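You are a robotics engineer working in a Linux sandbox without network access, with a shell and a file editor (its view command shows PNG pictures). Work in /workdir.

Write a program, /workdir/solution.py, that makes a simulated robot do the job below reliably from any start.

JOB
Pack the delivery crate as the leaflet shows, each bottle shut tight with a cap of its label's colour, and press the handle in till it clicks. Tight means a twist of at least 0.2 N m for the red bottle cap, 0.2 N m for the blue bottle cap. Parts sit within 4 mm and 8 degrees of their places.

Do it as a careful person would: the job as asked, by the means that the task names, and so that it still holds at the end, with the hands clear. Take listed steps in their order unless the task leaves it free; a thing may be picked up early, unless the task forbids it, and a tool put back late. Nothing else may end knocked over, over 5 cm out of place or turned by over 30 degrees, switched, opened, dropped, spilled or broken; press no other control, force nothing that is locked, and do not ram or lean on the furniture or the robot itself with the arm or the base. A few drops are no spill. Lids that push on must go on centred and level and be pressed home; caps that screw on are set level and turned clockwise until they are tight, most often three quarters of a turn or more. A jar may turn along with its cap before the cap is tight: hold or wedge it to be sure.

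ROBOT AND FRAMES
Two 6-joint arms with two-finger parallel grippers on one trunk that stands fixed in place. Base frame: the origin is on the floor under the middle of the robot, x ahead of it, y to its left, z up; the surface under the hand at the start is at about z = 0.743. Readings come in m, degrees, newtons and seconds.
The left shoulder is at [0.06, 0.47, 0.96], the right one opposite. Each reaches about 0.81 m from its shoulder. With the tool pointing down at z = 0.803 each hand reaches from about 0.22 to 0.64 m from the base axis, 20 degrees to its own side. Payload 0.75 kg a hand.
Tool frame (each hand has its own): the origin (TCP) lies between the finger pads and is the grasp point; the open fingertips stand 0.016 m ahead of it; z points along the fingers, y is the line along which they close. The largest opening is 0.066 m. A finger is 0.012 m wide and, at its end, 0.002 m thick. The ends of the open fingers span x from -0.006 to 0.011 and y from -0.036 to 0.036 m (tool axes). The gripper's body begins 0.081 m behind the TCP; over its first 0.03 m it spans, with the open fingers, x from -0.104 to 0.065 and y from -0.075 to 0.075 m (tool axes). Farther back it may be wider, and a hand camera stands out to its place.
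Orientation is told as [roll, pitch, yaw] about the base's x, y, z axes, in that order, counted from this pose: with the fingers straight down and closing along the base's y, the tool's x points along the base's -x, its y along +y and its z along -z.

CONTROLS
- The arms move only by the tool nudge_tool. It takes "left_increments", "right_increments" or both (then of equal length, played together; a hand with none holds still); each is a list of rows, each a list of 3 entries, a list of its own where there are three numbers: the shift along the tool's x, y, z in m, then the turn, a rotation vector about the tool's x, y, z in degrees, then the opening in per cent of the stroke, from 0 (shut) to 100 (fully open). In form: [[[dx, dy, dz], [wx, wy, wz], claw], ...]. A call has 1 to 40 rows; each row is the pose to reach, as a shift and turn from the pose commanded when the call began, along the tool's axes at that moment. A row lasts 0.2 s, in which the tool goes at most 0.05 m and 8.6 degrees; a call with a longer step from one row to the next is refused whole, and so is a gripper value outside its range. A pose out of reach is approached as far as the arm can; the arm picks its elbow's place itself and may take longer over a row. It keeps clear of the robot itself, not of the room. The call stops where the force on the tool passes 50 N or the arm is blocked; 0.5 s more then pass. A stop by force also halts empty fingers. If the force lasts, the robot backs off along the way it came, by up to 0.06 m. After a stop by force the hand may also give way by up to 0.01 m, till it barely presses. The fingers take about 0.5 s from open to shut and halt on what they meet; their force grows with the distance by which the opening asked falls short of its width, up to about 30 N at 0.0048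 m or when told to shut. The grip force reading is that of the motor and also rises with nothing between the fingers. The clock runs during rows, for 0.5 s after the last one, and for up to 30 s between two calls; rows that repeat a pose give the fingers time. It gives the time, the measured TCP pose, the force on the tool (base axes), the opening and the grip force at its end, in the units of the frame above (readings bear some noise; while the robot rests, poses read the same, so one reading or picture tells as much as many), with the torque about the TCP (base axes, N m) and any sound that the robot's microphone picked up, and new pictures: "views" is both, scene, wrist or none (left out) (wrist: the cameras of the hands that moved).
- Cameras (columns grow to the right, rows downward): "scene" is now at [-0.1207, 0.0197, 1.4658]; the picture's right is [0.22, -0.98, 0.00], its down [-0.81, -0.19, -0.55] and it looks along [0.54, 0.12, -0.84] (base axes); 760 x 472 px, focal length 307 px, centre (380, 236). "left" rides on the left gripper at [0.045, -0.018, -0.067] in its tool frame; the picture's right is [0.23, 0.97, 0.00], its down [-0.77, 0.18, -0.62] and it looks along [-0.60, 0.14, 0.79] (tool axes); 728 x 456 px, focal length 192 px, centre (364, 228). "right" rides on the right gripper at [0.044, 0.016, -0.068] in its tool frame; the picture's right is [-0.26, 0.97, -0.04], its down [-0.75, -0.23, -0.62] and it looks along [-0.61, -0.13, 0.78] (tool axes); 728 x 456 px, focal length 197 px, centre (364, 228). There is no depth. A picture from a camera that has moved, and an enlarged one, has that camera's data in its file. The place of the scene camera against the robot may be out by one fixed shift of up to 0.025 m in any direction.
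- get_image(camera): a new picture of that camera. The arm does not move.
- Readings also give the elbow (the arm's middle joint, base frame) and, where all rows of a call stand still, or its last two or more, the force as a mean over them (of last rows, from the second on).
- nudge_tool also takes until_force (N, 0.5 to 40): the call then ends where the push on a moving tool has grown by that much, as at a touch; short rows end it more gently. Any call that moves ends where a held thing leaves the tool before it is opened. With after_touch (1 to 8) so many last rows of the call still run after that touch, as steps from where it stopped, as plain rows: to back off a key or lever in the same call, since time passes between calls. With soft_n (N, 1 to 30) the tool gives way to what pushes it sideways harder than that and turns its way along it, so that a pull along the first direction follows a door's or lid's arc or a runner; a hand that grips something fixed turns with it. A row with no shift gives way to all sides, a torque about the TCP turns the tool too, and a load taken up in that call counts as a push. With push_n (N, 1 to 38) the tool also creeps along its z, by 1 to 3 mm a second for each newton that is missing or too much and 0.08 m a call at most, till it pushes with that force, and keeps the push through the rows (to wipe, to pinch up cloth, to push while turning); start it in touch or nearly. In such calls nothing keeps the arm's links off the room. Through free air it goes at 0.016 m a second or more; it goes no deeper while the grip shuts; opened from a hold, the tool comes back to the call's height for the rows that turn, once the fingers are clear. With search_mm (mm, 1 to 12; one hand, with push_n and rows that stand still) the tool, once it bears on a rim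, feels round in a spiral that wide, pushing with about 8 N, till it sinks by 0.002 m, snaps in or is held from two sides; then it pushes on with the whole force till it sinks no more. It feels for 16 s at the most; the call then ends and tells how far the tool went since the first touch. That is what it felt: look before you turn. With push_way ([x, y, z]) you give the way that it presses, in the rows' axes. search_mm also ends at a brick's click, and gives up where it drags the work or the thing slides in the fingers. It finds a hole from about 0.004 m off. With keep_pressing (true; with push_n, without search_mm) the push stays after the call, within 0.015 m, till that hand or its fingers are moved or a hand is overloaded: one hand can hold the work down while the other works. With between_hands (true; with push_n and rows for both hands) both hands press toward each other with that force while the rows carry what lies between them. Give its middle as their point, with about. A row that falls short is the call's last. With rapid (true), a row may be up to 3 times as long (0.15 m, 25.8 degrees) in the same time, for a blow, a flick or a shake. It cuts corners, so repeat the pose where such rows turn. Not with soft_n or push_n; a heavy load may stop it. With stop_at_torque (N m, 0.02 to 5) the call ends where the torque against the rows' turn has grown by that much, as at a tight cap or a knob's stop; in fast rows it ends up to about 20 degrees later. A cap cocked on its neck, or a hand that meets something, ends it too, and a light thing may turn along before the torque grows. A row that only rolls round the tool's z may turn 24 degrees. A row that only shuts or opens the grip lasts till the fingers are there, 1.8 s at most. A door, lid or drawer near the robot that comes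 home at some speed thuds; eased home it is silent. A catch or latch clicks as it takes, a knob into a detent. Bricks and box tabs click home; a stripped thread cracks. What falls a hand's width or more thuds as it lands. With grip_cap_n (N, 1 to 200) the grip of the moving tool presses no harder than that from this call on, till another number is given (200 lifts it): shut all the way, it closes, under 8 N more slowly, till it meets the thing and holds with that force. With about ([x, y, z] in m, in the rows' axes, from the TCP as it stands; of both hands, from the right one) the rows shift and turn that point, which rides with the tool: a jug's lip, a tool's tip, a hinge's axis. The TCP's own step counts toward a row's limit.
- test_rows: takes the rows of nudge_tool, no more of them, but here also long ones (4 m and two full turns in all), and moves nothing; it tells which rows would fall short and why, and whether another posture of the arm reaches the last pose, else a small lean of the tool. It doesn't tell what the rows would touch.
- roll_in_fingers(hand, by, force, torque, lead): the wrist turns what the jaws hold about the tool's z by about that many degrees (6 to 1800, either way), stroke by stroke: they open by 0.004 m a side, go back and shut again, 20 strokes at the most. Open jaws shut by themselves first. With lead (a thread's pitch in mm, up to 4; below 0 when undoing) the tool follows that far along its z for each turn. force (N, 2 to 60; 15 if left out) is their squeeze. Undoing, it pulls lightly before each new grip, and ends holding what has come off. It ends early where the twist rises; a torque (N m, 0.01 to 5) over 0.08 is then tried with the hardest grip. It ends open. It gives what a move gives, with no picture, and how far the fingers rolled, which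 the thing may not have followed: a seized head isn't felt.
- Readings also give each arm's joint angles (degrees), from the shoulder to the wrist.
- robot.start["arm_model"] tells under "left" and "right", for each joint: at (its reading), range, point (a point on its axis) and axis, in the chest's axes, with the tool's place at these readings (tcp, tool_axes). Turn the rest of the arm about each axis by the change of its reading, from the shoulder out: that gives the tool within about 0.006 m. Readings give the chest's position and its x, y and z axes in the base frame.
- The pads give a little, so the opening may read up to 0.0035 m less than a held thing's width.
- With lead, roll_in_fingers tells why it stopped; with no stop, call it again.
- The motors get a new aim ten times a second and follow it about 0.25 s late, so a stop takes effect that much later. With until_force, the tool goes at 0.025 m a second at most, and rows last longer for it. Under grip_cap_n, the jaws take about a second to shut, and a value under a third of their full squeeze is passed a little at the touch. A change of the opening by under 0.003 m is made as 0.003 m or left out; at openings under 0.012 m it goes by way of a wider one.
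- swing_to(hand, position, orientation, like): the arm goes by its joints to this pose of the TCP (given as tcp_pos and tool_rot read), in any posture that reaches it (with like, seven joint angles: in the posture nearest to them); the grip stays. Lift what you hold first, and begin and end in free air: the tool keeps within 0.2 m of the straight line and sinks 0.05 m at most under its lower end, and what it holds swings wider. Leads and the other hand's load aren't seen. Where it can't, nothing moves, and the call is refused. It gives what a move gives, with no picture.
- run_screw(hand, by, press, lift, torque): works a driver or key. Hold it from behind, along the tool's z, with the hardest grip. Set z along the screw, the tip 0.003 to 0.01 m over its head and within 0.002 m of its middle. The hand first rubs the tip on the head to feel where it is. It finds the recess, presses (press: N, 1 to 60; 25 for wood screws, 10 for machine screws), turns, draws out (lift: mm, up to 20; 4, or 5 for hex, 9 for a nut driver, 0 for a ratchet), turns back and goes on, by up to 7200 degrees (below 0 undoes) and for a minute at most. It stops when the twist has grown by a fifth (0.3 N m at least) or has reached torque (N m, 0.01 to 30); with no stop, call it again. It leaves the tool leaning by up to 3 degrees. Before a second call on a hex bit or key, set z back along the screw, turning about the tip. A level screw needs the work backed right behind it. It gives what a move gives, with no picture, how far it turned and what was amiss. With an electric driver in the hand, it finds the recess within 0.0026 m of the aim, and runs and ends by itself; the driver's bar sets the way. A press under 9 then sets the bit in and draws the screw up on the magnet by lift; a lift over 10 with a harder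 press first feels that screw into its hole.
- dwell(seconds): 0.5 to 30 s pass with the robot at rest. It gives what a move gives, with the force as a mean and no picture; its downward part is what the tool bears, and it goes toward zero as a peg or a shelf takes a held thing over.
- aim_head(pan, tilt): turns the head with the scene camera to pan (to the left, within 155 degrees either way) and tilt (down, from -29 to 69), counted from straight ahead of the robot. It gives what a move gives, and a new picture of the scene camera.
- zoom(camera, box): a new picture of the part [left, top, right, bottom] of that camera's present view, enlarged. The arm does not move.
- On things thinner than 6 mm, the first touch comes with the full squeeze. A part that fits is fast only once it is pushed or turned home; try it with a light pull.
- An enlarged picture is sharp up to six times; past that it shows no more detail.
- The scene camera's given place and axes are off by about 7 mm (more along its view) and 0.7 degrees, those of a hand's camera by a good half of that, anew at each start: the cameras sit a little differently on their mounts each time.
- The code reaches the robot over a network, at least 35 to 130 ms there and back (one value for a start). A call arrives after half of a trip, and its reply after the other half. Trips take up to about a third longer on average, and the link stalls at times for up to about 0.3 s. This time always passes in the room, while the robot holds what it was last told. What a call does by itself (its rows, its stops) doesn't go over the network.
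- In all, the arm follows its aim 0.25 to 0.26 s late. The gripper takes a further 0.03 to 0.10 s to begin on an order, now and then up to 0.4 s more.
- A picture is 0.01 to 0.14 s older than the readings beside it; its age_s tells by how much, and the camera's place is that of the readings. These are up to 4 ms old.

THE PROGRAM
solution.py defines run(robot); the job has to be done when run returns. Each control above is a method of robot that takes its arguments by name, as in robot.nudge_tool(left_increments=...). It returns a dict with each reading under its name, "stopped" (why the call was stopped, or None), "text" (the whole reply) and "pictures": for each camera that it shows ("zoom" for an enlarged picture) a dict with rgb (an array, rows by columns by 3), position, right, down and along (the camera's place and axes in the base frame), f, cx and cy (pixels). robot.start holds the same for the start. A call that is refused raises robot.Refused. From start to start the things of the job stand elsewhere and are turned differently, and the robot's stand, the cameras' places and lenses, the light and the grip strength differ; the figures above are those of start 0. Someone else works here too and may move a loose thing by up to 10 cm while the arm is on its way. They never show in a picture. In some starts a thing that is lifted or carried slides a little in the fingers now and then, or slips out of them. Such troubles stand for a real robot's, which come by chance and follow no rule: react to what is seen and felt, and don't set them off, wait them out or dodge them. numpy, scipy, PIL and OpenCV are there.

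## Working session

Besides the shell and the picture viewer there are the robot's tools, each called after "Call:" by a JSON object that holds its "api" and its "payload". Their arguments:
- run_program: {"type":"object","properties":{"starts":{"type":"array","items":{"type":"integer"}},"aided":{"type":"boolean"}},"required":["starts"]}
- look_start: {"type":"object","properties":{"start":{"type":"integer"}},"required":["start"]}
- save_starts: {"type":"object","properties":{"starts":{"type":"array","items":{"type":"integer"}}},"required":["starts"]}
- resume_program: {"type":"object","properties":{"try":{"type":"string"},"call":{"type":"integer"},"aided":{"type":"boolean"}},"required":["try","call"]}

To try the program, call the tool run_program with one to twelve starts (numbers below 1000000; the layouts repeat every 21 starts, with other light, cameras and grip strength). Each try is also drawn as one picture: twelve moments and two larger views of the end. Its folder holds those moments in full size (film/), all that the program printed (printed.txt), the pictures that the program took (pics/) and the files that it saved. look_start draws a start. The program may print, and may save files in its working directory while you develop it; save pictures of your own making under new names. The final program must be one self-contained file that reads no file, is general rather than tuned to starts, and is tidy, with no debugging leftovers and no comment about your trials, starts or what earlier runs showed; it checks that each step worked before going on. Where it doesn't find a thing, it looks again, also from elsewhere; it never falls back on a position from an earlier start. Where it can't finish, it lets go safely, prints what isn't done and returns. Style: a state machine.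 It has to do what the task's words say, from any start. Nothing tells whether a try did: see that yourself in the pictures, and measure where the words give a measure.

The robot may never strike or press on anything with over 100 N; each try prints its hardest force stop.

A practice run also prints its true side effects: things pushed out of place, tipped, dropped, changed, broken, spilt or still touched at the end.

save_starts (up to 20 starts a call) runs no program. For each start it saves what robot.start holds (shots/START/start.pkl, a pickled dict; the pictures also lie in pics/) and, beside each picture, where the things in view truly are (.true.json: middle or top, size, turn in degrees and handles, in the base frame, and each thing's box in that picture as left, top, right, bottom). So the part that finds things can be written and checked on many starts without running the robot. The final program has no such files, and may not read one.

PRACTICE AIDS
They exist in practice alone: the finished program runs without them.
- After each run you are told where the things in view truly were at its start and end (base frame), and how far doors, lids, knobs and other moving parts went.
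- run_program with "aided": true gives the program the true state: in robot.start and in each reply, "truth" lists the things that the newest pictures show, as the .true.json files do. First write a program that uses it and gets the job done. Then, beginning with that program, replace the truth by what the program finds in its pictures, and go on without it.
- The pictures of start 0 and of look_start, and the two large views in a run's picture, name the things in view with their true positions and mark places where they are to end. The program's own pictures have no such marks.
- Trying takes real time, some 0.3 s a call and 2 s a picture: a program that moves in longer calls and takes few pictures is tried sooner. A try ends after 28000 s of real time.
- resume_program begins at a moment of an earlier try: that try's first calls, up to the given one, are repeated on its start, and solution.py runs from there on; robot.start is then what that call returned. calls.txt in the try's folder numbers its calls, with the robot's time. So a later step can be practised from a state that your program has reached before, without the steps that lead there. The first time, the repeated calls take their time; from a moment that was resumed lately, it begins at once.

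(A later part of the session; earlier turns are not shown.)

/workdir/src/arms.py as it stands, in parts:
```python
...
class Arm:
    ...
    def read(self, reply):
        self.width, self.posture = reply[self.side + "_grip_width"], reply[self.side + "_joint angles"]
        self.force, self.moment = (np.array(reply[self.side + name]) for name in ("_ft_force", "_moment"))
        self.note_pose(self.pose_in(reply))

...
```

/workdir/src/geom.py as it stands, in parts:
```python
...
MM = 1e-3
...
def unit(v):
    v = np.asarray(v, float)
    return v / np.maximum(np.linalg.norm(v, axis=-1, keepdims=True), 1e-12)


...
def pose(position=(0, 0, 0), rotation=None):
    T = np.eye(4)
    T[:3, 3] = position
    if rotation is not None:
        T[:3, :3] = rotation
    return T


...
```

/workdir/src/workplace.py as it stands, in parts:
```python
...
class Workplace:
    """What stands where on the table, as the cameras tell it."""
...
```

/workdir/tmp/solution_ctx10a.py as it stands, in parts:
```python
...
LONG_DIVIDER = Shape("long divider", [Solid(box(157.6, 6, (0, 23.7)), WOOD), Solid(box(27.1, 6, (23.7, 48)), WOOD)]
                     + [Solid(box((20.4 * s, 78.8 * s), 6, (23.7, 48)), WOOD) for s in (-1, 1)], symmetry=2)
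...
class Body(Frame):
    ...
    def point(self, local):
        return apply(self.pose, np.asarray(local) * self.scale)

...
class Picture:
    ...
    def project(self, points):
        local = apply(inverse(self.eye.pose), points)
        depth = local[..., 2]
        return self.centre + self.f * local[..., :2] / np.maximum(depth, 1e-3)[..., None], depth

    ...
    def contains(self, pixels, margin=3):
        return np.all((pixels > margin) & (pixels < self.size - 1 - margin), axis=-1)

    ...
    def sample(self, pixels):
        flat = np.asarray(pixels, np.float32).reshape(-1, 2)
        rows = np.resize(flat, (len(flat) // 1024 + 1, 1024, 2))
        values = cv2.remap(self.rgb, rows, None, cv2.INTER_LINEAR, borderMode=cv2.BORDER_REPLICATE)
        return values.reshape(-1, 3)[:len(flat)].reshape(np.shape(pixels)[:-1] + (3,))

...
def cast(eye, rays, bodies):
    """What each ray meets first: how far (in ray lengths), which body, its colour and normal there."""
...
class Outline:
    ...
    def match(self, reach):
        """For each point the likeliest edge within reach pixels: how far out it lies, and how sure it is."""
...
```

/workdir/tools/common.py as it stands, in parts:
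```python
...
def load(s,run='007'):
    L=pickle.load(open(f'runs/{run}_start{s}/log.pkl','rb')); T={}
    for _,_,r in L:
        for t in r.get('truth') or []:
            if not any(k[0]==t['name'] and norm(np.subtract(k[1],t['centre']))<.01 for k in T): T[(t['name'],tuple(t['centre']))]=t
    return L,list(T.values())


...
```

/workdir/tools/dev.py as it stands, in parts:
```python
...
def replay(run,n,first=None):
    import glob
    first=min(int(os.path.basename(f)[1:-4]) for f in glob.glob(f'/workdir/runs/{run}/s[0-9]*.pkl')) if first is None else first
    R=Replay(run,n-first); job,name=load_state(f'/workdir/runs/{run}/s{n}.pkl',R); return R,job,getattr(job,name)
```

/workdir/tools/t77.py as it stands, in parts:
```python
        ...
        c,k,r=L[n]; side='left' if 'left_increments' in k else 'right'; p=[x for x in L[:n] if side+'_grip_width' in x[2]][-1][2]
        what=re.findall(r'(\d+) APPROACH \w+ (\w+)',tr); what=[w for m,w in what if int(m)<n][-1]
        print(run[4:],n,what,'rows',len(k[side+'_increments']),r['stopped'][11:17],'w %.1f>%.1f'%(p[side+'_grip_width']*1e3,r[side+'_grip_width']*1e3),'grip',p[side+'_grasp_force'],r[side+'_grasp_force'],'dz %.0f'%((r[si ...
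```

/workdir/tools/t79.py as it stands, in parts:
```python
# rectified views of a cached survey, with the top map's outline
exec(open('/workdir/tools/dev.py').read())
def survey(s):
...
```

View /workdir/tmp/p2.png

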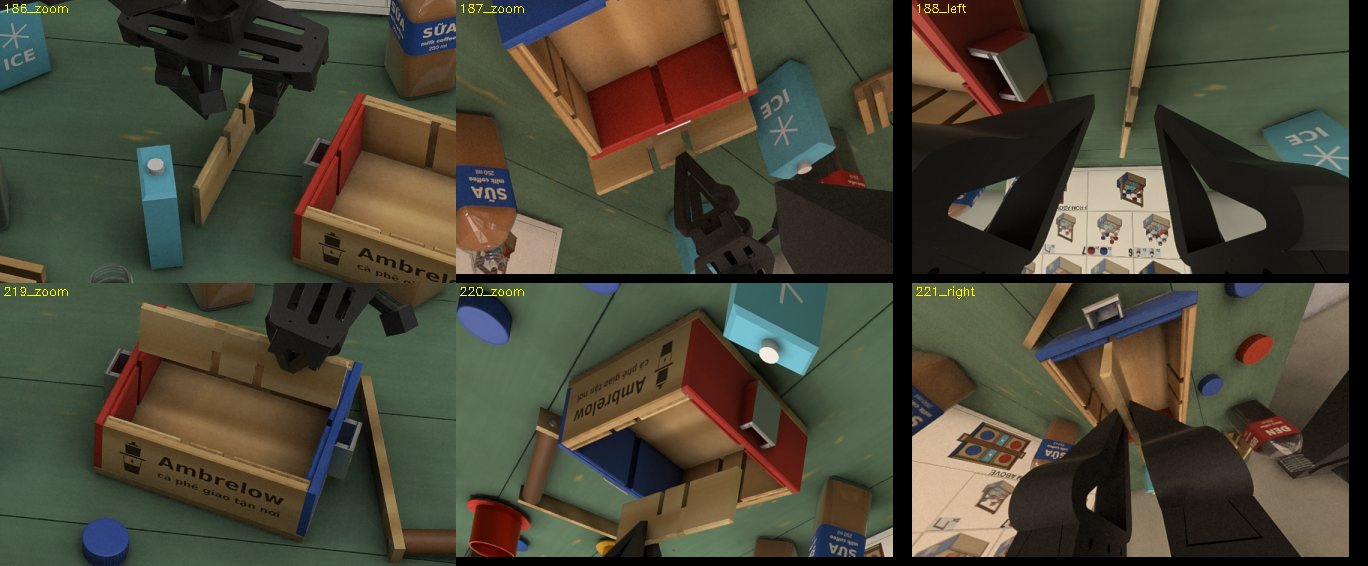

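```bash
cd /workdir && sed -n '1,68p;94,310p;494,562p' src/vision.py
```

```text
# ---------------------------------------------------------------- frames and pictures

class Frame:
    """A pose T in its parent's frame (in the base frame if it has no parent)."""

    def __init__(self, T, parent=None):
        self.T, self.parent = T, parent

    @property
    def pose(self):
        return self.T if self.parent is None else self.parent.pose @ self.T

    def put(self, T, parent=None):
        """Set the pose in the base frame, and ride on parent from now on."""
        self.T, self.parent = (T if parent is None else inverse(parent.pose) @ T), parent

    def rides_on(self, frame):
        return self is frame or (self.parent is not None and self.parent.rides_on(frame))


class Body(Frame):
    def __init__(self, shape, T, parent=None, scale=1.0):
        super().__init__(T, parent)
        self.shape, self.scale = shape, scale

    def point(self, local):
        return apply(self.pose, np.asarray(local) * self.scale)

    @property
    def middle(self):
        return self.point(self.shape.middle)

    @property
    def radius(self):
        return self.shape.radius * self.scale

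    @property
    def skin(self):
        return self.point(self.shape.skin)

    def distance(self, points, far=0.03):
        """How far each point lies outside of the body, at least; no more than far is told."""
        shape, local = self.shape, apply(inverse(self.pose), points) / self.scale
        near = np.all((local > shape.low - far) & (local < shape.high + far), axis=1)
        result = np.full(len(local), far)
        if near.any():
            heights = np.maximum.reduceat(shape.normals @ local[near].T - shape.offsets[:, None], shape.first_faces)
            result[near] = np.minimum(far, self.scale * heights.min(0))
        return result

    def gap(self, other, far=0.03):
        if norm(self.middle - other.middle) > self.radius + other.radius + far:
            return far
        return min(self.distance(other.skin, far).min(), other.distance(self.skin, far).min())

    def overlaps(self, other):
        return self.gap(other) < -2 * MM or any(a.distance(b.point(b.shape.core)).min() < 0 for a, b in ((self, other), (other, self)))


# Each colour is a stretch between two points (log red/green, log blue/green), from shade to full light.
HUES = {GREEN: ((-0.14, -0.16), (-0.22, -0.20)), WOOD: ((0.12, -0.27), (0.28, -0.40)),
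        RED: ((0.62, -0.05), (1.50, 0.0)), BLUE: ((-0.30, 0.36), (-0.65, 0.80)),
        CYAN: ((-0.36, 0.08), (-0.75, 0.14)), BROWN: ((0.30, -0.21), (0.46, -0.30)),
        GREY: ((0.0, 0.05), (0.02, -0.05)), YELLOW: ((0.05, -0.70), (0.35, -1.40))}


class Picture:
    """A picture taken from the frame eye, with the robot's parts where they were at the time."""

    def __init__(self, data, eye, gains, robot_parts):
        self.eye, self.robot_parts, self.f = eye, robot_parts, data["f"]
        self.centre = np.array([data["cx"], data["cy"]]) - 0.5
        self.rgb = cv2.GaussianBlur(data["rgb"].astype(np.float32) * np.float32(gains), (0, 0), 0.7)
        self.size = np.array(self.rgb.shape[1::-1])
        self.level = float(np.percentile(self.rgb[::8, ::8, 1], 85))
        self.maps = {}

    def colour_cast(self, table):
        """The gains that give the table its usual green."""
        points = np.array(list(itertools.product(np.linspace(0.25, 0.7, 30), np.linspace(-0.5, 0.5, 60), [table])))
        eye = self.eye.pose[:3, 3]
        pixels, depth = self.project(points)
        rgb = self.sample(pixels[self.contains(pixels) & (depth > 0) & (cast(eye, points - eye, self.robot_parts)[1] < 0)])
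        hues = np.stack(chroma(rgb[rgb[:, 1] > 0.4 * self.level]), axis=1)
        peak = np.median(hues, axis=0)
        for share in (70, 50, 50):
            gaps = np.linalg.norm(hues - peak, axis=1)
            peak = np.median(hues[gaps <= np.percentile(gaps, share)], axis=0)
        red, blue = np.mean(HUES[GREEN], axis=0) - peak
        return np.exp([red, 0, blue])

    def project(self, points):
        local = apply(inverse(self.eye.pose), points)
        depth = local[..., 2]
        return self.centre + self.f * local[..., :2] / np.maximum(depth, 1e-3)[..., None], depth

    def rays(self, pixels):
        """Directions whose length along the camera's axis is one."""
        flat = (np.asarray(pixels, float) - self.centre) / self.f
        return np.concatenate([flat, np.ones(flat.shape[:-1] + (1,))], axis=-1) @ self.eye.pose[:3, :3].T

    def on_level(self, pixels, z):
        eye, rays = self.eye.pose[:3, 3], self.rays(pixels)
        return eye + rays * ((z - eye[2]) / np.minimum(rays[..., 2], -1e-3))[..., None]

    def contains(self, pixels, margin=3):
        return np.all((pixels > margin) & (pixels < self.size - 1 - margin), axis=-1)

    def may_show(self, body):
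        pixels, depth = self.project(body.point(body.shape.corners))
        return depth.max() > 0 and np.all(pixels.max(0) > 0) and np.all(pixels.min(0) < self.size)

    def sample(self, pixels):
        flat = np.asarray(pixels, np.float32).reshape(-1, 2)
        rows = np.resize(flat, (len(flat) // 1024 + 1, 1024, 2))
        values = cv2.remap(self.rgb, rows, None, cv2.INTER_LINEAR, borderMode=cv2.BORDER_REPLICATE)
        return values.reshape(-1, 3)[:len(flat)].reshape(np.shape(pixels)[:-1] + (3,))

    def likeness(self, rgb, colour):
        """From 0 to 1, how much these values look like that colour (one, or one for each)."""
        a, b = (np.clip((c + 2) * 50 + 0.5, 0, 200).astype(int) for c in chroma(rgb))
        share = COLOUR_TABLE[colour, a, b]
        light = rgb.max(-1) / self.level
        black = np.maximum(share * np.clip((0.8 - light) / 0.25, 0, 1), np.clip((0.4 - light) / 0.15, 0, 1))
        return np.where(colour >= BLACK, black, share)

    def mask(self, colour):
        return cv2.blur(self.likeness(self.rgb, colour).astype(np.float32), (3, 3)) > 0.45

    def cells(self, pixels):
        return tuple(np.clip(pixels[..., k] + 0.5, 0, self.size[k] - 1).astype(int) for k in (1, 0))

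    def outside_of(self, colour, pixels):
        """How many pixels these lie outside of that colour's patches; below zero inside."""
        if colour not in self.maps:
            inside = self.mask(colour).astype(np.uint8)
            outer, inner = (cv2.distanceTransform(m, cv2.DIST_L2, 3) for m in (1 - inside, inside))
            self.maps[colour] = np.clip(np.round(outer - inner), -120, 120).astype(np.int8)
        return self.maps[colour][self.cells(pixels)].astype(np.float32)

    def off_edge(self, pixels, normals):
        """How many pixels these lie from an edge that faces their way."""
        if "edges" not in self.maps:
            grey = np.sqrt(self.rgb.max(-1) / self.level) * 400
            du, dv = (cv2.Sobel(grey, cv2.CV_32F, *order) for order in ((1, 0), (0, 1)))
            edges, facing = cv2.Canny(du.astype(np.int16), dv.astype(np.int16), 50, 110) > 0, np.arctan2(dv, du)
            gaps = [cv2.distanceTransform(np.uint8(~edges | (abs(wrap(facing - k * math.pi / 8, math.pi)) > 0.4)), cv2.DIST_L2, 3)
                    for k in range(8)]
            self.maps["edges"] = np.minimum(gaps, 120).astype(np.uint8)
        facing = np.round(np.arctan2(normals[:, 1], normals[:, 0]) * 8 / math.pi).astype(int) % 8
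        return self.maps["edges"][(facing, *self.cells(pixels))].astype(np.float32)

    def patches(self, colour, scene):
        """The pixels of each patch of that colour which the scene's bodies do not account for."""
        mask = self.mask(colour)[::2, ::2]
        pixels = np.argwhere(mask)[:, ::-1] * 2
        taken = np.zeros_like(mask)
        taken[mask] = np.isin(cast(self.eye.pose[:3, 3], self.rays(pixels), scene)[2], (colour, BROWN, OPAQUE))
        left = mask & ~ndimage.binary_dilation(taken, iterations=2)
        labels, count = ndimage.label(ndimage.binary_dilation(left))
        return [np.argwhere((labels == k) & left)[:, ::-1] * 2 for k in np.flatnonzero(np.bincount(labels[left]) > 12)]


def cast(eye, rays, bodies):
    """What each ray meets first: how far (in ray lengths), which body, its colour and normal there."""
    count = len(rays)
    depth, owner = np.full(count, np.inf), np.full(count, -1)
    colour, normal = np.full(count, GREEN), np.tile(Z, (count, 1))
    ways = unit(rays)
    bodies = bodies if count else []

    def passing(offset, radius, directions):
        if norm(offset) <= radius:
            return np.arange(len(directions))
        return np.flatnonzero(directions @ offset > math.sqrt(offset @ offset - radius ** 2))

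    for index, body in enumerate(bodies):
        near = passing(body.middle - eye, body.shape.radius * body.scale, ways)
        if not len(near):
            continue
        T = body.pose
        origin = (eye - T[:3, 3]) @ T[:3, :3] / body.scale
        local, local_ways = rays[near] @ T[:3, :3] / body.scale, ways[near] @ T[:3, :3]
        for solid in body.shape.solids:
            some = passing(solid.middle - origin, solid.radius, local_ways)
            if solid.colour == CLEAR or not len(some):
                continue
            slope = local[some] @ solid.normals.T + 1e-12
            reach = (solid.offsets - solid.normals @ origin) / slope
            entries = np.where(slope < 0, reach, -np.inf)
            entry = entries.max(1)
            rows = near[some]
            hit = (entry > 0) & (entry < np.where(slope > 0, reach, np.inf).min(1)) & (entry < depth[rows])
            rows = rows[hit]
            depth[rows], owner[rows], colour[rows] = entry[hit], index, solid.colour
            normal[rows] = solid.normals[entries[hit].argmax(1)] @ T[:3, :3].T
    return depth, owner, colour, normal


# ---------------------------------------------------------------- fitting shapes to edges

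class Outline:
    """The points on a body's edges that a picture should show, with what lies on either side."""

    def __init__(self, body, picture, others, most=500):
        self.body, self.picture = body, picture
        bodies = [body] + [b for b in others + picture.robot_parts if b is not body]
        eye, axes = picture.eye.pose[:3, 3], body.pose[:3, :3]
        trace = body.shape.trace[:None if picture.may_show(body) else 0]
        points = body.point(trace[:, 0])
        way, n1, n2 = (trace[:, k] @ axes.T for k in (1, 2, 3))
        seen1, seen2 = (((eye - points) * n).sum(1) > 0 for n in (n1, n2))
        pixels, depth = picture.project(points)
        sharp = (n1 * n2).sum(1) < 0.85
        rows = np.flatnonzero(((seen1 != seen2) | (sharp & seen1)) & (depth > 0.02) & picture.contains(pixels))
        rows = rows[np.unique(np.round(pixels[rows] / 2.5), axis=0, return_index=True)[1]]
        points, pixels, depth = points[rows], pixels[rows], depth[rows]
        along = unit(picture.project(points + way[rows] * 1e-4)[0] - pixels)
        across = np.stack([along[:, 1], -along[:, 0]], axis=1)
        probes = np.concatenate([pixels - 1.3 * across, pixels + 1.3 * across, pixels])
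        far, owner, colour, normal = (v.reshape((3, len(rows)) + v.shape[1:]) for v in cast(eye, picture.rays(probes), bodies))
        own = body.shape.trace_colour[rows]
        fits = (owner[:2] == 0) & (colour[:2] == own)
        gap = np.where(fits, np.abs(np.minimum(far[:2], 9) - depth), 99)
        inner, each = gap.argmin(0), np.arange(len(rows))
        outer = 1 - inner
        beyond = colour[outer, each]
        rise = normal[inner, each, 2] - normal[outer, each, 2]
        bent = (normal[0] * normal[1]).sum(1) < 0.85
        keep = (fits.any(0) & (far[2] > depth - 0.7 * MM) & (beyond != OPAQUE)
                & ((beyond != own) | (bent & (own < BLACK)))
                & ((owner[outer, each] == 0) | (far[outer, each] > depth - 1.5 * MM)))
        keep = np.flatnonzero(keep)
        self.length = len(keep)
        keep = keep[np.linspace(0, len(keep) - 1, min(most, len(keep))).astype(int)]
        self.local, self.colour = trace[rows[keep], 0], own[keep]
        self.outward = (across * np.where(inner == 0, 1, -1)[:, None])[keep]
        self.border = (beyond != own)[keep]
        self.brighter = (1 * (rise > 0.6) - ((rise < -0.6) & (far[outer, each] < depth + 8 * MM)))[keep]

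    def match(self, reach):
        """For each point the likeliest edge within reach pixels: how far out it lies, and how sure it is."""
        picture = self.picture
        pixels = picture.project(self.body.point(self.local))[0]
        steps = np.arange(-math.ceil(reach) - 3, math.ceil(reach) + 4)
        line = pixels[:, None] + steps[:, None] * self.outward[:, None]
        along = self.outward[:, None, ::-1] * (1, -1)
        profile = sum(picture.sample(line + k * along) for k in (-1.5, 0, 1.5)) / 3
        change = (profile[:, 2:] - profile[:, :-2]) / np.sqrt((profile[:, 1:-1].max(-1, keepdims=True) + 15) * picture.level)
        slope = np.linalg.norm(change, axis=-1)
        before, here, after = slope[:, 1:-3], slope[:, 2:-2], slope[:, 3:-1]
        like = picture.likeness(profile, self.colour[:, None])
        inside, outside = np.maximum(like[:, 1:-5], like[:, :-6]), np.minimum(like[:, 5:-1], like[:, 6:])
        right_way = change.sum(-1)[:, 2:-2] * self.brighter[:, None] <= 0
        sure = np.where(self.border[:, None], inside * np.maximum(1 - outside, 0.25), inside * right_way)
        sure = sure * np.clip((here - 0.025) / 0.06, 0, 1) * ((here >= before) & (here > after))
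        best = (sure * here ** 0.3 / (1 + (steps[3:-3] / reach) ** 2)).argmax(1)
        a, b, c, sure = (v[np.arange(len(best)), best] for v in (before, here, after, sure))
        return steps[3:-3][best] + 0.5 * (a - c) / np.minimum(a - 2 * b + c, -1e-6) * (sure > 0), sure

    def nearness(self, points, blur):
        """For sets of trial places of the points: from 0 to 1, how well they follow the picture's edges."""
        picture = self.picture
        pixels = picture.project(points)[0]
        miss = picture.off_edge(pixels, self.outward)
        for colour in set(self.colour):
            rows = (self.colour == colour) & self.border
            buried = -picture.outside_of(colour, pixels[:, rows] + 1.5 * self.outward[rows])
            miss[:, rows] = np.clip(buried, 0, 2 * miss[:, rows] + 1.5)
            rows = self.colour == colour
            miss[:, rows] += np.maximum(0, picture.outside_of(colour, pixels[:, rows] - 1.5 * self.outward[rows]))
        return np.where(picture.contains(pixels, 0), blur / (blur + miss), 0.3).mean(-1)

    def agreement(self, slack=0.6 * MM):
        """The share of the outline that the picture bears out."""
        if not len(self.local):
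            return 0.0
        depth = self.picture.project(self.body.point(self.local))[1]
        tolerance = 1.0 + slack * self.picture.f / depth
        offset, sure = self.match(float(np.median(tolerance)) + 0.5)
        weight = np.where(self.border, 1.0, 0.5)
        return float(weight @ ((np.abs(offset) < tolerance) & (sure > 0.2)) / weight.sum())

                found.append((share * length / (length + 10), body))
    return sorted(found, key=lambda item: -item[0])


def gain(body, pictures, scene):
    """For how many more pixels the colour is accounted for with a body than without it."""
    total = 0.0
    for picture, (sign, extra) in itertools.product(pictures, ((1, [body]), (-1, []))):
        rows, columns = picture.cells(picture.project(body.point(body.shape.corners))[0])
        pixels = np.mgrid[columns.min():columns.max() + 1, rows.min():rows.max() + 1].reshape(2, -1).T
        colours = cast(picture.eye.pose[:3, 3], picture.rays(pixels), extra + scene + picture.robot_parts)[2]
        total += sign * picture.likeness(picture.sample(pixels), colours).sum()
    return total


class Clues:
    """Where a picture shows a shape's colours (above zero) and where it shows just the known scene (below zero)."""

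    def __init__(self, picture, shape, scene):
        rgb = picture.rgb[::2, ::2]
        rays = picture.rays(2 * np.argwhere(np.ones(rgb.shape[:2]))[:, ::-1])
        depth, _, known, _ = cast(picture.eye.pose[:3, 3], rays, scene + picture.robot_parts)
        self.picture, self.depth = picture, depth.reshape(rgb.shape[:2])
        self.maps = np.zeros((OPAQUE, *self.depth.shape), np.float16)
        usual = np.minimum(1, 1.6 * picture.likeness(rgb, known.reshape(self.depth.shape)))
        for colour in set(shape.flesh_colour):
            like = np.minimum(1, 1.6 * picture.likeness(rgb, colour))
            self.maps[colour] = ndimage.gaussian_filter(like * (1 - 0.8 * usual) - (1 - like) * usual, 1)

    def at(self, points, colours):
        pixels, depth = self.picture.project(points)
        rows, columns = (cell // 2 for cell in self.picture.cells(pixels))
        shown = self.picture.contains(pixels, 0) & (depth > 0) & (depth < self.depth[rows, columns])
        return self.maps[colours, rows, columns] * np.float32(shown)


def tumble(shape, scale, rest, level, spot, clues, scene, random):
    """The pose in which a thing that covers a spot fills the clues best: in a rest on that level, or without one, leaning any way."""
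    count, flesh, size = 1600 * (1 + 3 * (rest is None)), (shape.flesh - shape.middle) * scale, shape.high - shape.low
    turns = Rotation.from_quat(random.normal(size=(count, 4)) * (1 if rest is None else (0, 0, 1, 1))).as_matrix()
    turns, spread = (turns, loose(0.012, 0.3)) if rest is None else (turns @ rest, sliding(0.012, 0.3, 0.004))
    places = spot - np.einsum("nij,nj->ni", turns, random.choice(flesh[shape.flesh_colour == shape.colour], count))
    places[:, 2] = np.maximum(level - (flesh @ turns[:, 2].T).min(0), places[:, 2] * (np.arange(count) % 2))
    sights = unit([spot - clue.picture.eye.pose[:3, 3] for clue in clues])
    weights = np.where(shape.flesh_colour == shape.colour, 3, 1)
    voxels = spot + (np.argwhere(np.ones((61, 61, 61))) - 30) * 4 * MM
    taken = np.min([body.distance(voxels, 1 * MM) for body in scene], axis=0).reshape(61, 61, 61) < 0
    for keep, width in ((100, 1), (60, 0.8), (40, 0.6), (25, 0.4), (16, 0.3), (10, 0.2), (6, 0.1), (1, 0)):
        points = flesh @ turns.transpose(0, 2, 1) + places[:, None]
        areas = np.abs(sights @ turns) @ unit(1 / size)
        scores = np.mean([clue.at(points, shape.flesh_colour) @ weights / weights.sum() for clue in clues] * np.sqrt(areas.T), axis=0)
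        scores -= 30 * np.maximum(0, level - points[..., 2].min(1))
        scores -= 2 * taken[tuple(np.clip((points - spot) / (4 * MM) + 30.5, 0, 60).astype(int).T)].mean(0)
        heirs = scores.reshape(count, -1).argmax(1) + np.arange(0, len(scores), len(scores) // count)
        rows, count = np.repeat(heirs[np.argsort(-scores[heirs])[:keep]], 1600 // keep), keep
        steps = random.normal(size=(len(rows), 6)) * spread * width * random.random((len(rows), 1))
        places, turns = places[rows] + steps[:, :3], Rotation.from_rotvec(steps[:, 3:]).as_matrix() @ turns[rows]
    return pose(places[0], turns[0]) @ pose(-shape.middle * scale)


def hollowness(cap, pictures):
    """Above zero where a cap shows its shaded hollow on the side supposed to be its top, or none on the other."""
    votes = 0.0
    for picture, (z, sign) in itertools.product(pictures, ((cap.shape.high[2], 1), (0, -1))):
        if sign * unit(picture.eye.pose[:3, 3] - cap.middle) @ cap.pose[:3, 2] > 0.3:
            rim, inside = rings = picture.sample(picture.project(cap.point([np.multiply(ring(d, 0), MM) + Z * z for d in (31.5, 24)]))[0])
            shade = np.median(rim.max(-1)) / (np.percentile(inside.max(-1), 30) + 1)
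            votes += sign * np.sign(shade - 1.18) * picture.likeness(rings, cap.shape.colour).mean() ** 6
    return votes
```

```bash
cd /workdir && rm -rf runs/048_*/pics runs/049*/pics runs/050_start42{06,12,13,14,18}/pics; cat > tools/t81.py <<'E'
# collect the looks at dividers: tmp/notch/<run>_<n>.pkl  (profiles only)
exec(open('/workdir/tools/dev.py').read())
import re
os.makedirs('/workdir/tmp/notch',exist_ok=True)
def profiles(divider,pictures,scene):
    out=[]
    for k,picture in enumerate(pictures):
        eye=picture.eye.pose[:3,3]; facing=unit(eye-divider.middle)@divider.pose[:3,1]
        for x in ((-17,17) if divider.shape is LONG_DIVIDER else (0,)):
            for z in (12,36):
                P=divider.point(np.array([(x+dx,math.copysign(3,facing),z+dz) for dz in np.linspace(-8,8,9) for dx in np.linspace(-9,9,19)])*MM)
                px,d=picture.project(P)
                ok=(cast(eye,P-eye,[b for b in scene+picture.robot_parts if b is not divider])[0]>1)&picture.contains(px)&(d>0)
                out.append(dict(k=k,facing=facing,notch=(z==36)==(divider.shape is LONG_DIVIDER),x=x,ok=ok.reshape(9,19),rgb=picture.sample(px).reshape(9,19,3),px=px.reshape(9,19,2),level=picture.level))
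    return out
_s=Workplace.sight
class Stop(BaseException): pass
for run in sys.argv[1:]:
    rows=[]; L=read_log(run); read_log0=read_log; read_log=lambda r:L
    cur=None
    for line in open(f'/workdir/runs/{run}/trace.txt'):
        m=re.match(r'(\d+) ([A-Z_]+)( \w+ (\w+))?',line)
        if not m: continue
        n=int(m[1])
        if m[2]=='APPROACH': cur=m[4]
        if cur in('LD','SD') and m[2] in('APPROACH','GRASP','ENTER','RELEASE','SET_DOWN') and n<330:
            R,job,state=replay(run,n)
            def sight(w,arm,t,sp,*b):
                keep=[]; _l=w.look
                def look(*a): keep[:]=_l(*a); return list(keep)
                w.look=look
                r=_s(w,arm,t,sp,*b)
                rows.append(dict(run=run,n=n,state=m[2],kind=cur,fit=r,p=profiles(t,keep,w.things))); raise Stop
            Workplace.sight=sight
            try:
                for _ in range(3): state=state()
            except (Stop,Diverged,Setback) as e:
                if not isinstance(e,Stop): print(run,n,repr(e))
    read_log=read_log0
    pickle.dump(rows,open(f'/workdir/tmp/notch/{run}.pkl','wb')); print(run,len(rows),flush=True)
E
cd tools; export OMP_NUM_THREADS=1; (python3 t81.py 050_start42{03,06,07,08} 049_start42{02,09,10} > ../tmp/a.txt 2>&1 &  python3 t81.py 050_start42{12,13,14,18} 047_start31{50,53,54,56} > ../tmp/b.txt 2>&1; wait); tail -15 ../tmp/a.txt ../tmp/b.txt 2>/dev/null || (tail -n 15 ../tmp/a.txt; tail -n 15 ../tmp/b.txt)
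```

```text
050_start4203 18
050_start4206 18
050_start4207 16
050_start4208 16
Traceback (most recent call last):
  File "/workdir/tools/t81.py", line 36, in <module>
    for _ in range(3): state=state()
                             ~~~~~^^
  File "src/job.py", line 194, in grasp
AttributeError: 'Grip' object has no attribute 'held'
050_start4212 13
050_start4213 12
050_start4214 18
050_start4218 12
Traceback (most recent call last):
  File "/workdir/tools/t81.py", line 36, in <module>
    for _ in range(3): state=state()
                             ~~~~~^^
  File "src/job.py", line 194, in grasp
AttributeError: 'Grip' object has no attribute 'held'
```

```bash
cd /workdir/tools && cat > t82.py <<'E'
import pickle,glob,numpy as np,sys
def cue(ps,verbose=False):
    v=0; d=[]
    for p in ps:
        if abs(p['facing'])<0.25: continue
        rows=p['ok'].all(1)
        if rows.sum()<3: continue
        prof=np.log(np.median(p['rgb'][rows],axis=0)+5)
        dip=np.minimum(*(np.abs(prof[4:-4]-side.mean(0)).max(1) for side in (prof[:3],prof[-3:]))).max()
        d.append((p['notch'],dip))
        v+=(1 if p['notch'] else -1)*np.clip(dip/0.08-1,-1,1)*rows.mean()
    return v,d
for f in sorted(glob.glob('../tmp/notch/*.pkl')):
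    rows=pickle.load(open(f,'rb'))
    print(f[-13:-4],' '.join('%d%s%s:%.1f'%(r['n'],r['kind'][0],r['state'][0].lower(),cue(r['p'])[0]) for r in rows))
    D=[x for r in rows for x in cue(r['p'])[1]]
    print('    notch',np.percentile([d for n,d in D if n],[0,10,25,50,90]).round(2),'plain',np.percentile([d for n,d in D if not n],[10,50,75,90,100]).round(2))
E
python3 t82.py
```

```text
start4203 56La:1.9 62Lg:1.4 91La:-8.9 97Lg:-3.0 105La:-3.1 110Lg:-0.2 122La:-2.9 127Lg:-3.1 139Le:-5.4 158Lr:-3.2 168Sa:0.5 174Sg:0.0 182Se:2.3 242Ss:1.4 248Sr:3.0 259Sa:0.0 265Sg:0.0 273Se:1.5
    notch [0.01 0.03 0.04 0.07 0.56] plain [0.05 0.55 0.95 1.13 1.72]
start4206 57La:2.1 63Lg:1.6 71Le:3.6 90Lr:4.7 101Sa:0.9 107Sg:1.4 140Sa:0.6 147Sg:0.0 155Se:0.8 174Sr:0.0 184Sa:2.5 190Sg:1.2 198Sa:2.6 203Sg:1.5 215Sa:1.7 220Sg:1.4 233Se:0.0 252Sr:0.0
    notch [0.21 0.33 0.4  0.59 1.32] plain [0.02 0.05 0.07 0.09 0.14]
start4207 56La:2.0 63Lg:0.0 155La:-4.1 163Lg:1.4 171La:0.6 177Lg:0.0 189Le:-3.9 208Lr:-4.8 218Sa:1.0 226Sg:0.5 234Se:0.8 295Ss:0.7 301Sr:0.5 311Sa:1.0 318Sg:1.0 327Se:1.3
    notch [0.04 0.04 0.06 0.12 1.04] plain [0.07 0.37 0.59 1.   1.36]
start4208 87La:1.3 93Lg:0.4 102Le:2.1 121Lr:2.2 131Sa:0.4 138Sg:0.2 146Se:1.1 158Se:1.0 177Sr:0.0 187Sa:1.0 193Sg:1.2 222Sa:1.3 231Sa:1.3 237Sg:1.7 245Se:1.4 264Sr:0.0
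    notch [0.08 0.11 0.17 0.49 2.08] plain [0.03 0.06 0.08 0.09 0.13]
start4212 116La:2.3 122Lg:2.1 130Le:1.7 142Le:1.8 161Lr:1.7 172Sa:0.3 178Sg:2.0 186Se:1.4 205Sr:0.0 215Sa:2.4 221Sg:2.0 229Se:1.6 248Sr:0.0
    notch [0.15 0.15 0.2  0.51 1.5 ] plain [0.03 0.06 0.09 0.12 0.13]
start4213 56La:3.9 62Lg:1.9 70Le:2.7 89Lr:5.5 99Sa:1.1 105Sg:1.8 113Se:1.4 132Sr:0.0 142Sa:1.7 148Sg:1.3 156Se:1.3 175Sr:0.0
    notch [0.09 0.2  0.22 0.3  0.83] plain [0.03 0.05 0.07 0.08 0.12]
start4214 86La:0.6 92Lg:0.1 100Le:1.3 119Lr:3.1 129Sa:0.6 135Sg:0.0 143Se:1.0 162Sr:0.0 172Sa:0.0 178Sg:0.0 208Sa:2.1 214Sg:1.4 222Sa:3.5 227Sg:1.5 239Sa:1.6 244Sg:1.8 257Se:1.5 276Sr:0.0
    notch [0.17 0.2  0.23 0.65 1.79] plain [0.02 0.04 0.05 0.08 0.1 ]
start4218 56La:2.4 62Lg:0.7 70Le:1.9 89Lr:4.7 99Sa:0.5 105Sg:0.0 113Se:1.0 132Sr:0.0 142Sa:0.9 148Sg:0.0 156Se:0.4 175Sr:0.0
    notch [0.12 0.18 0.2  0.26 1.72] plain [0.03 0.05 0.07 0.08 0.21]
```

```bash
cd /workdir/tools && sed -i 's/np.clip(dip\/0.08-1,-1,1)/np.clip(np.log(dip\/0.14),-1,1)/' t82.py && cat >> t82.py <<'E'
rows=pickle.load(open('../tmp/notch/050_start4207.pkl','rb'))
for r in rows[3:6]:
    for p in r['p']: print(r['n'],p['k'],'%.2f'%p['facing'],p['x'],p['notch'],p['ok'].all(1).sum(),cue([p])[1]) if cue([p])[1] else 0
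E
python3 t82.py | grep -v notch
```

```text
start4203 56La:1.7 62Lg:1.8 91La:-11.3 97Lg:-5.2 105La:-3.9 110Lg:-0.7 122La:-3.4 127Lg:-3.5 139Le:-6.4 158Lr:-5.5 168Sa:0.8 174Sg:0.0 182Se:2.4 242Ss:2.2 248Sr:4.0 259Sa:0.0 265Sg:0.0 273Se:1.5
start4206 57La:2.8 63Lg:2.5 71Le:3.8 90Lr:6.1 101Sa:1.6 107Sg:1.9 140Sa:0.6 147Sg:0.0 155Se:1.0 174Sr:0.0 184Sa:3.0 190Sg:1.7 198Sa:3.8 203Sg:2.0 215Sa:1.7 220Sg:1.9 233Se:0.0 252Sr:0.0
start4207 56La:1.7 63Lg:0.0 155La:-5.2 163Lg:0.3 171La:-0.2 177Lg:0.0 189Le:-6.0 208Lr:-6.3 218Sa:1.6 226Sg:0.4 234Se:1.3 295Ss:1.3 301Sr:1.2 311Sa:1.5 318Sg:1.0 327Se:2.0
start4208 87La:0.6 93Lg:1.5 102Le:3.0 121Lr:2.4 131Sa:0.6 138Sg:0.2 146Se:1.7 158Se:1.5 177Sr:0.0 187Sa:1.6 193Sg:1.7 222Sa:1.9 231Sa:2.0 237Sg:2.0 245Se:2.0 264Sr:0.0
start4212 116La:1.2 122Lg:2.7 130Le:2.0 142Le:2.0 161Lr:2.0 172Sa:1.2 178Sg:2.0 186Se:2.6 205Sr:0.0 215Sa:3.1 221Sg:2.0 229Se:2.8 248Sr:0.0
start4213 56La:3.5 62Lg:3.4 70Le:4.2 89Lr:5.6 99Sa:1.8 105Sg:1.3 113Se:2.0 132Sr:0.0 142Sa:2.2 148Sg:1.2 156Se:2.0 175Sr:0.0
start4214 86La:0.8 92Lg:0.3 100Le:1.9 119Lr:3.0 129Sa:0.6 135Sg:0.0 143Se:1.5 162Sr:0.0 172Sa:0.0 178Sg:0.0 208Sa:2.9 214Sg:2.4 222Sa:4.0 227Sg:2.0 239Sa:1.5 244Sg:1.5 257Se:2.0 276Sr:0.0
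start4218 56La:1.9 62Lg:1.1 70Le:3.4 89Lr:4.7 99Sa:1.1 105Sg:0.0 113Se:1.0 132Sr:0.0 142Sa:1.4 148Sg:0.0 156Se:0.4 175Sr:0.0
163 0 -0.27 17 True 9 [(True, np.float32(0.21282959))]
163 1 -0.88 17 True 7 [(True, np.float32(0.1162014))]
171 0 0.45 -17 True 3 [(True, np.float32(0.18940806))]
171 0 0.45 17 True 9 [(True, np.float32(0.100553036))]
```

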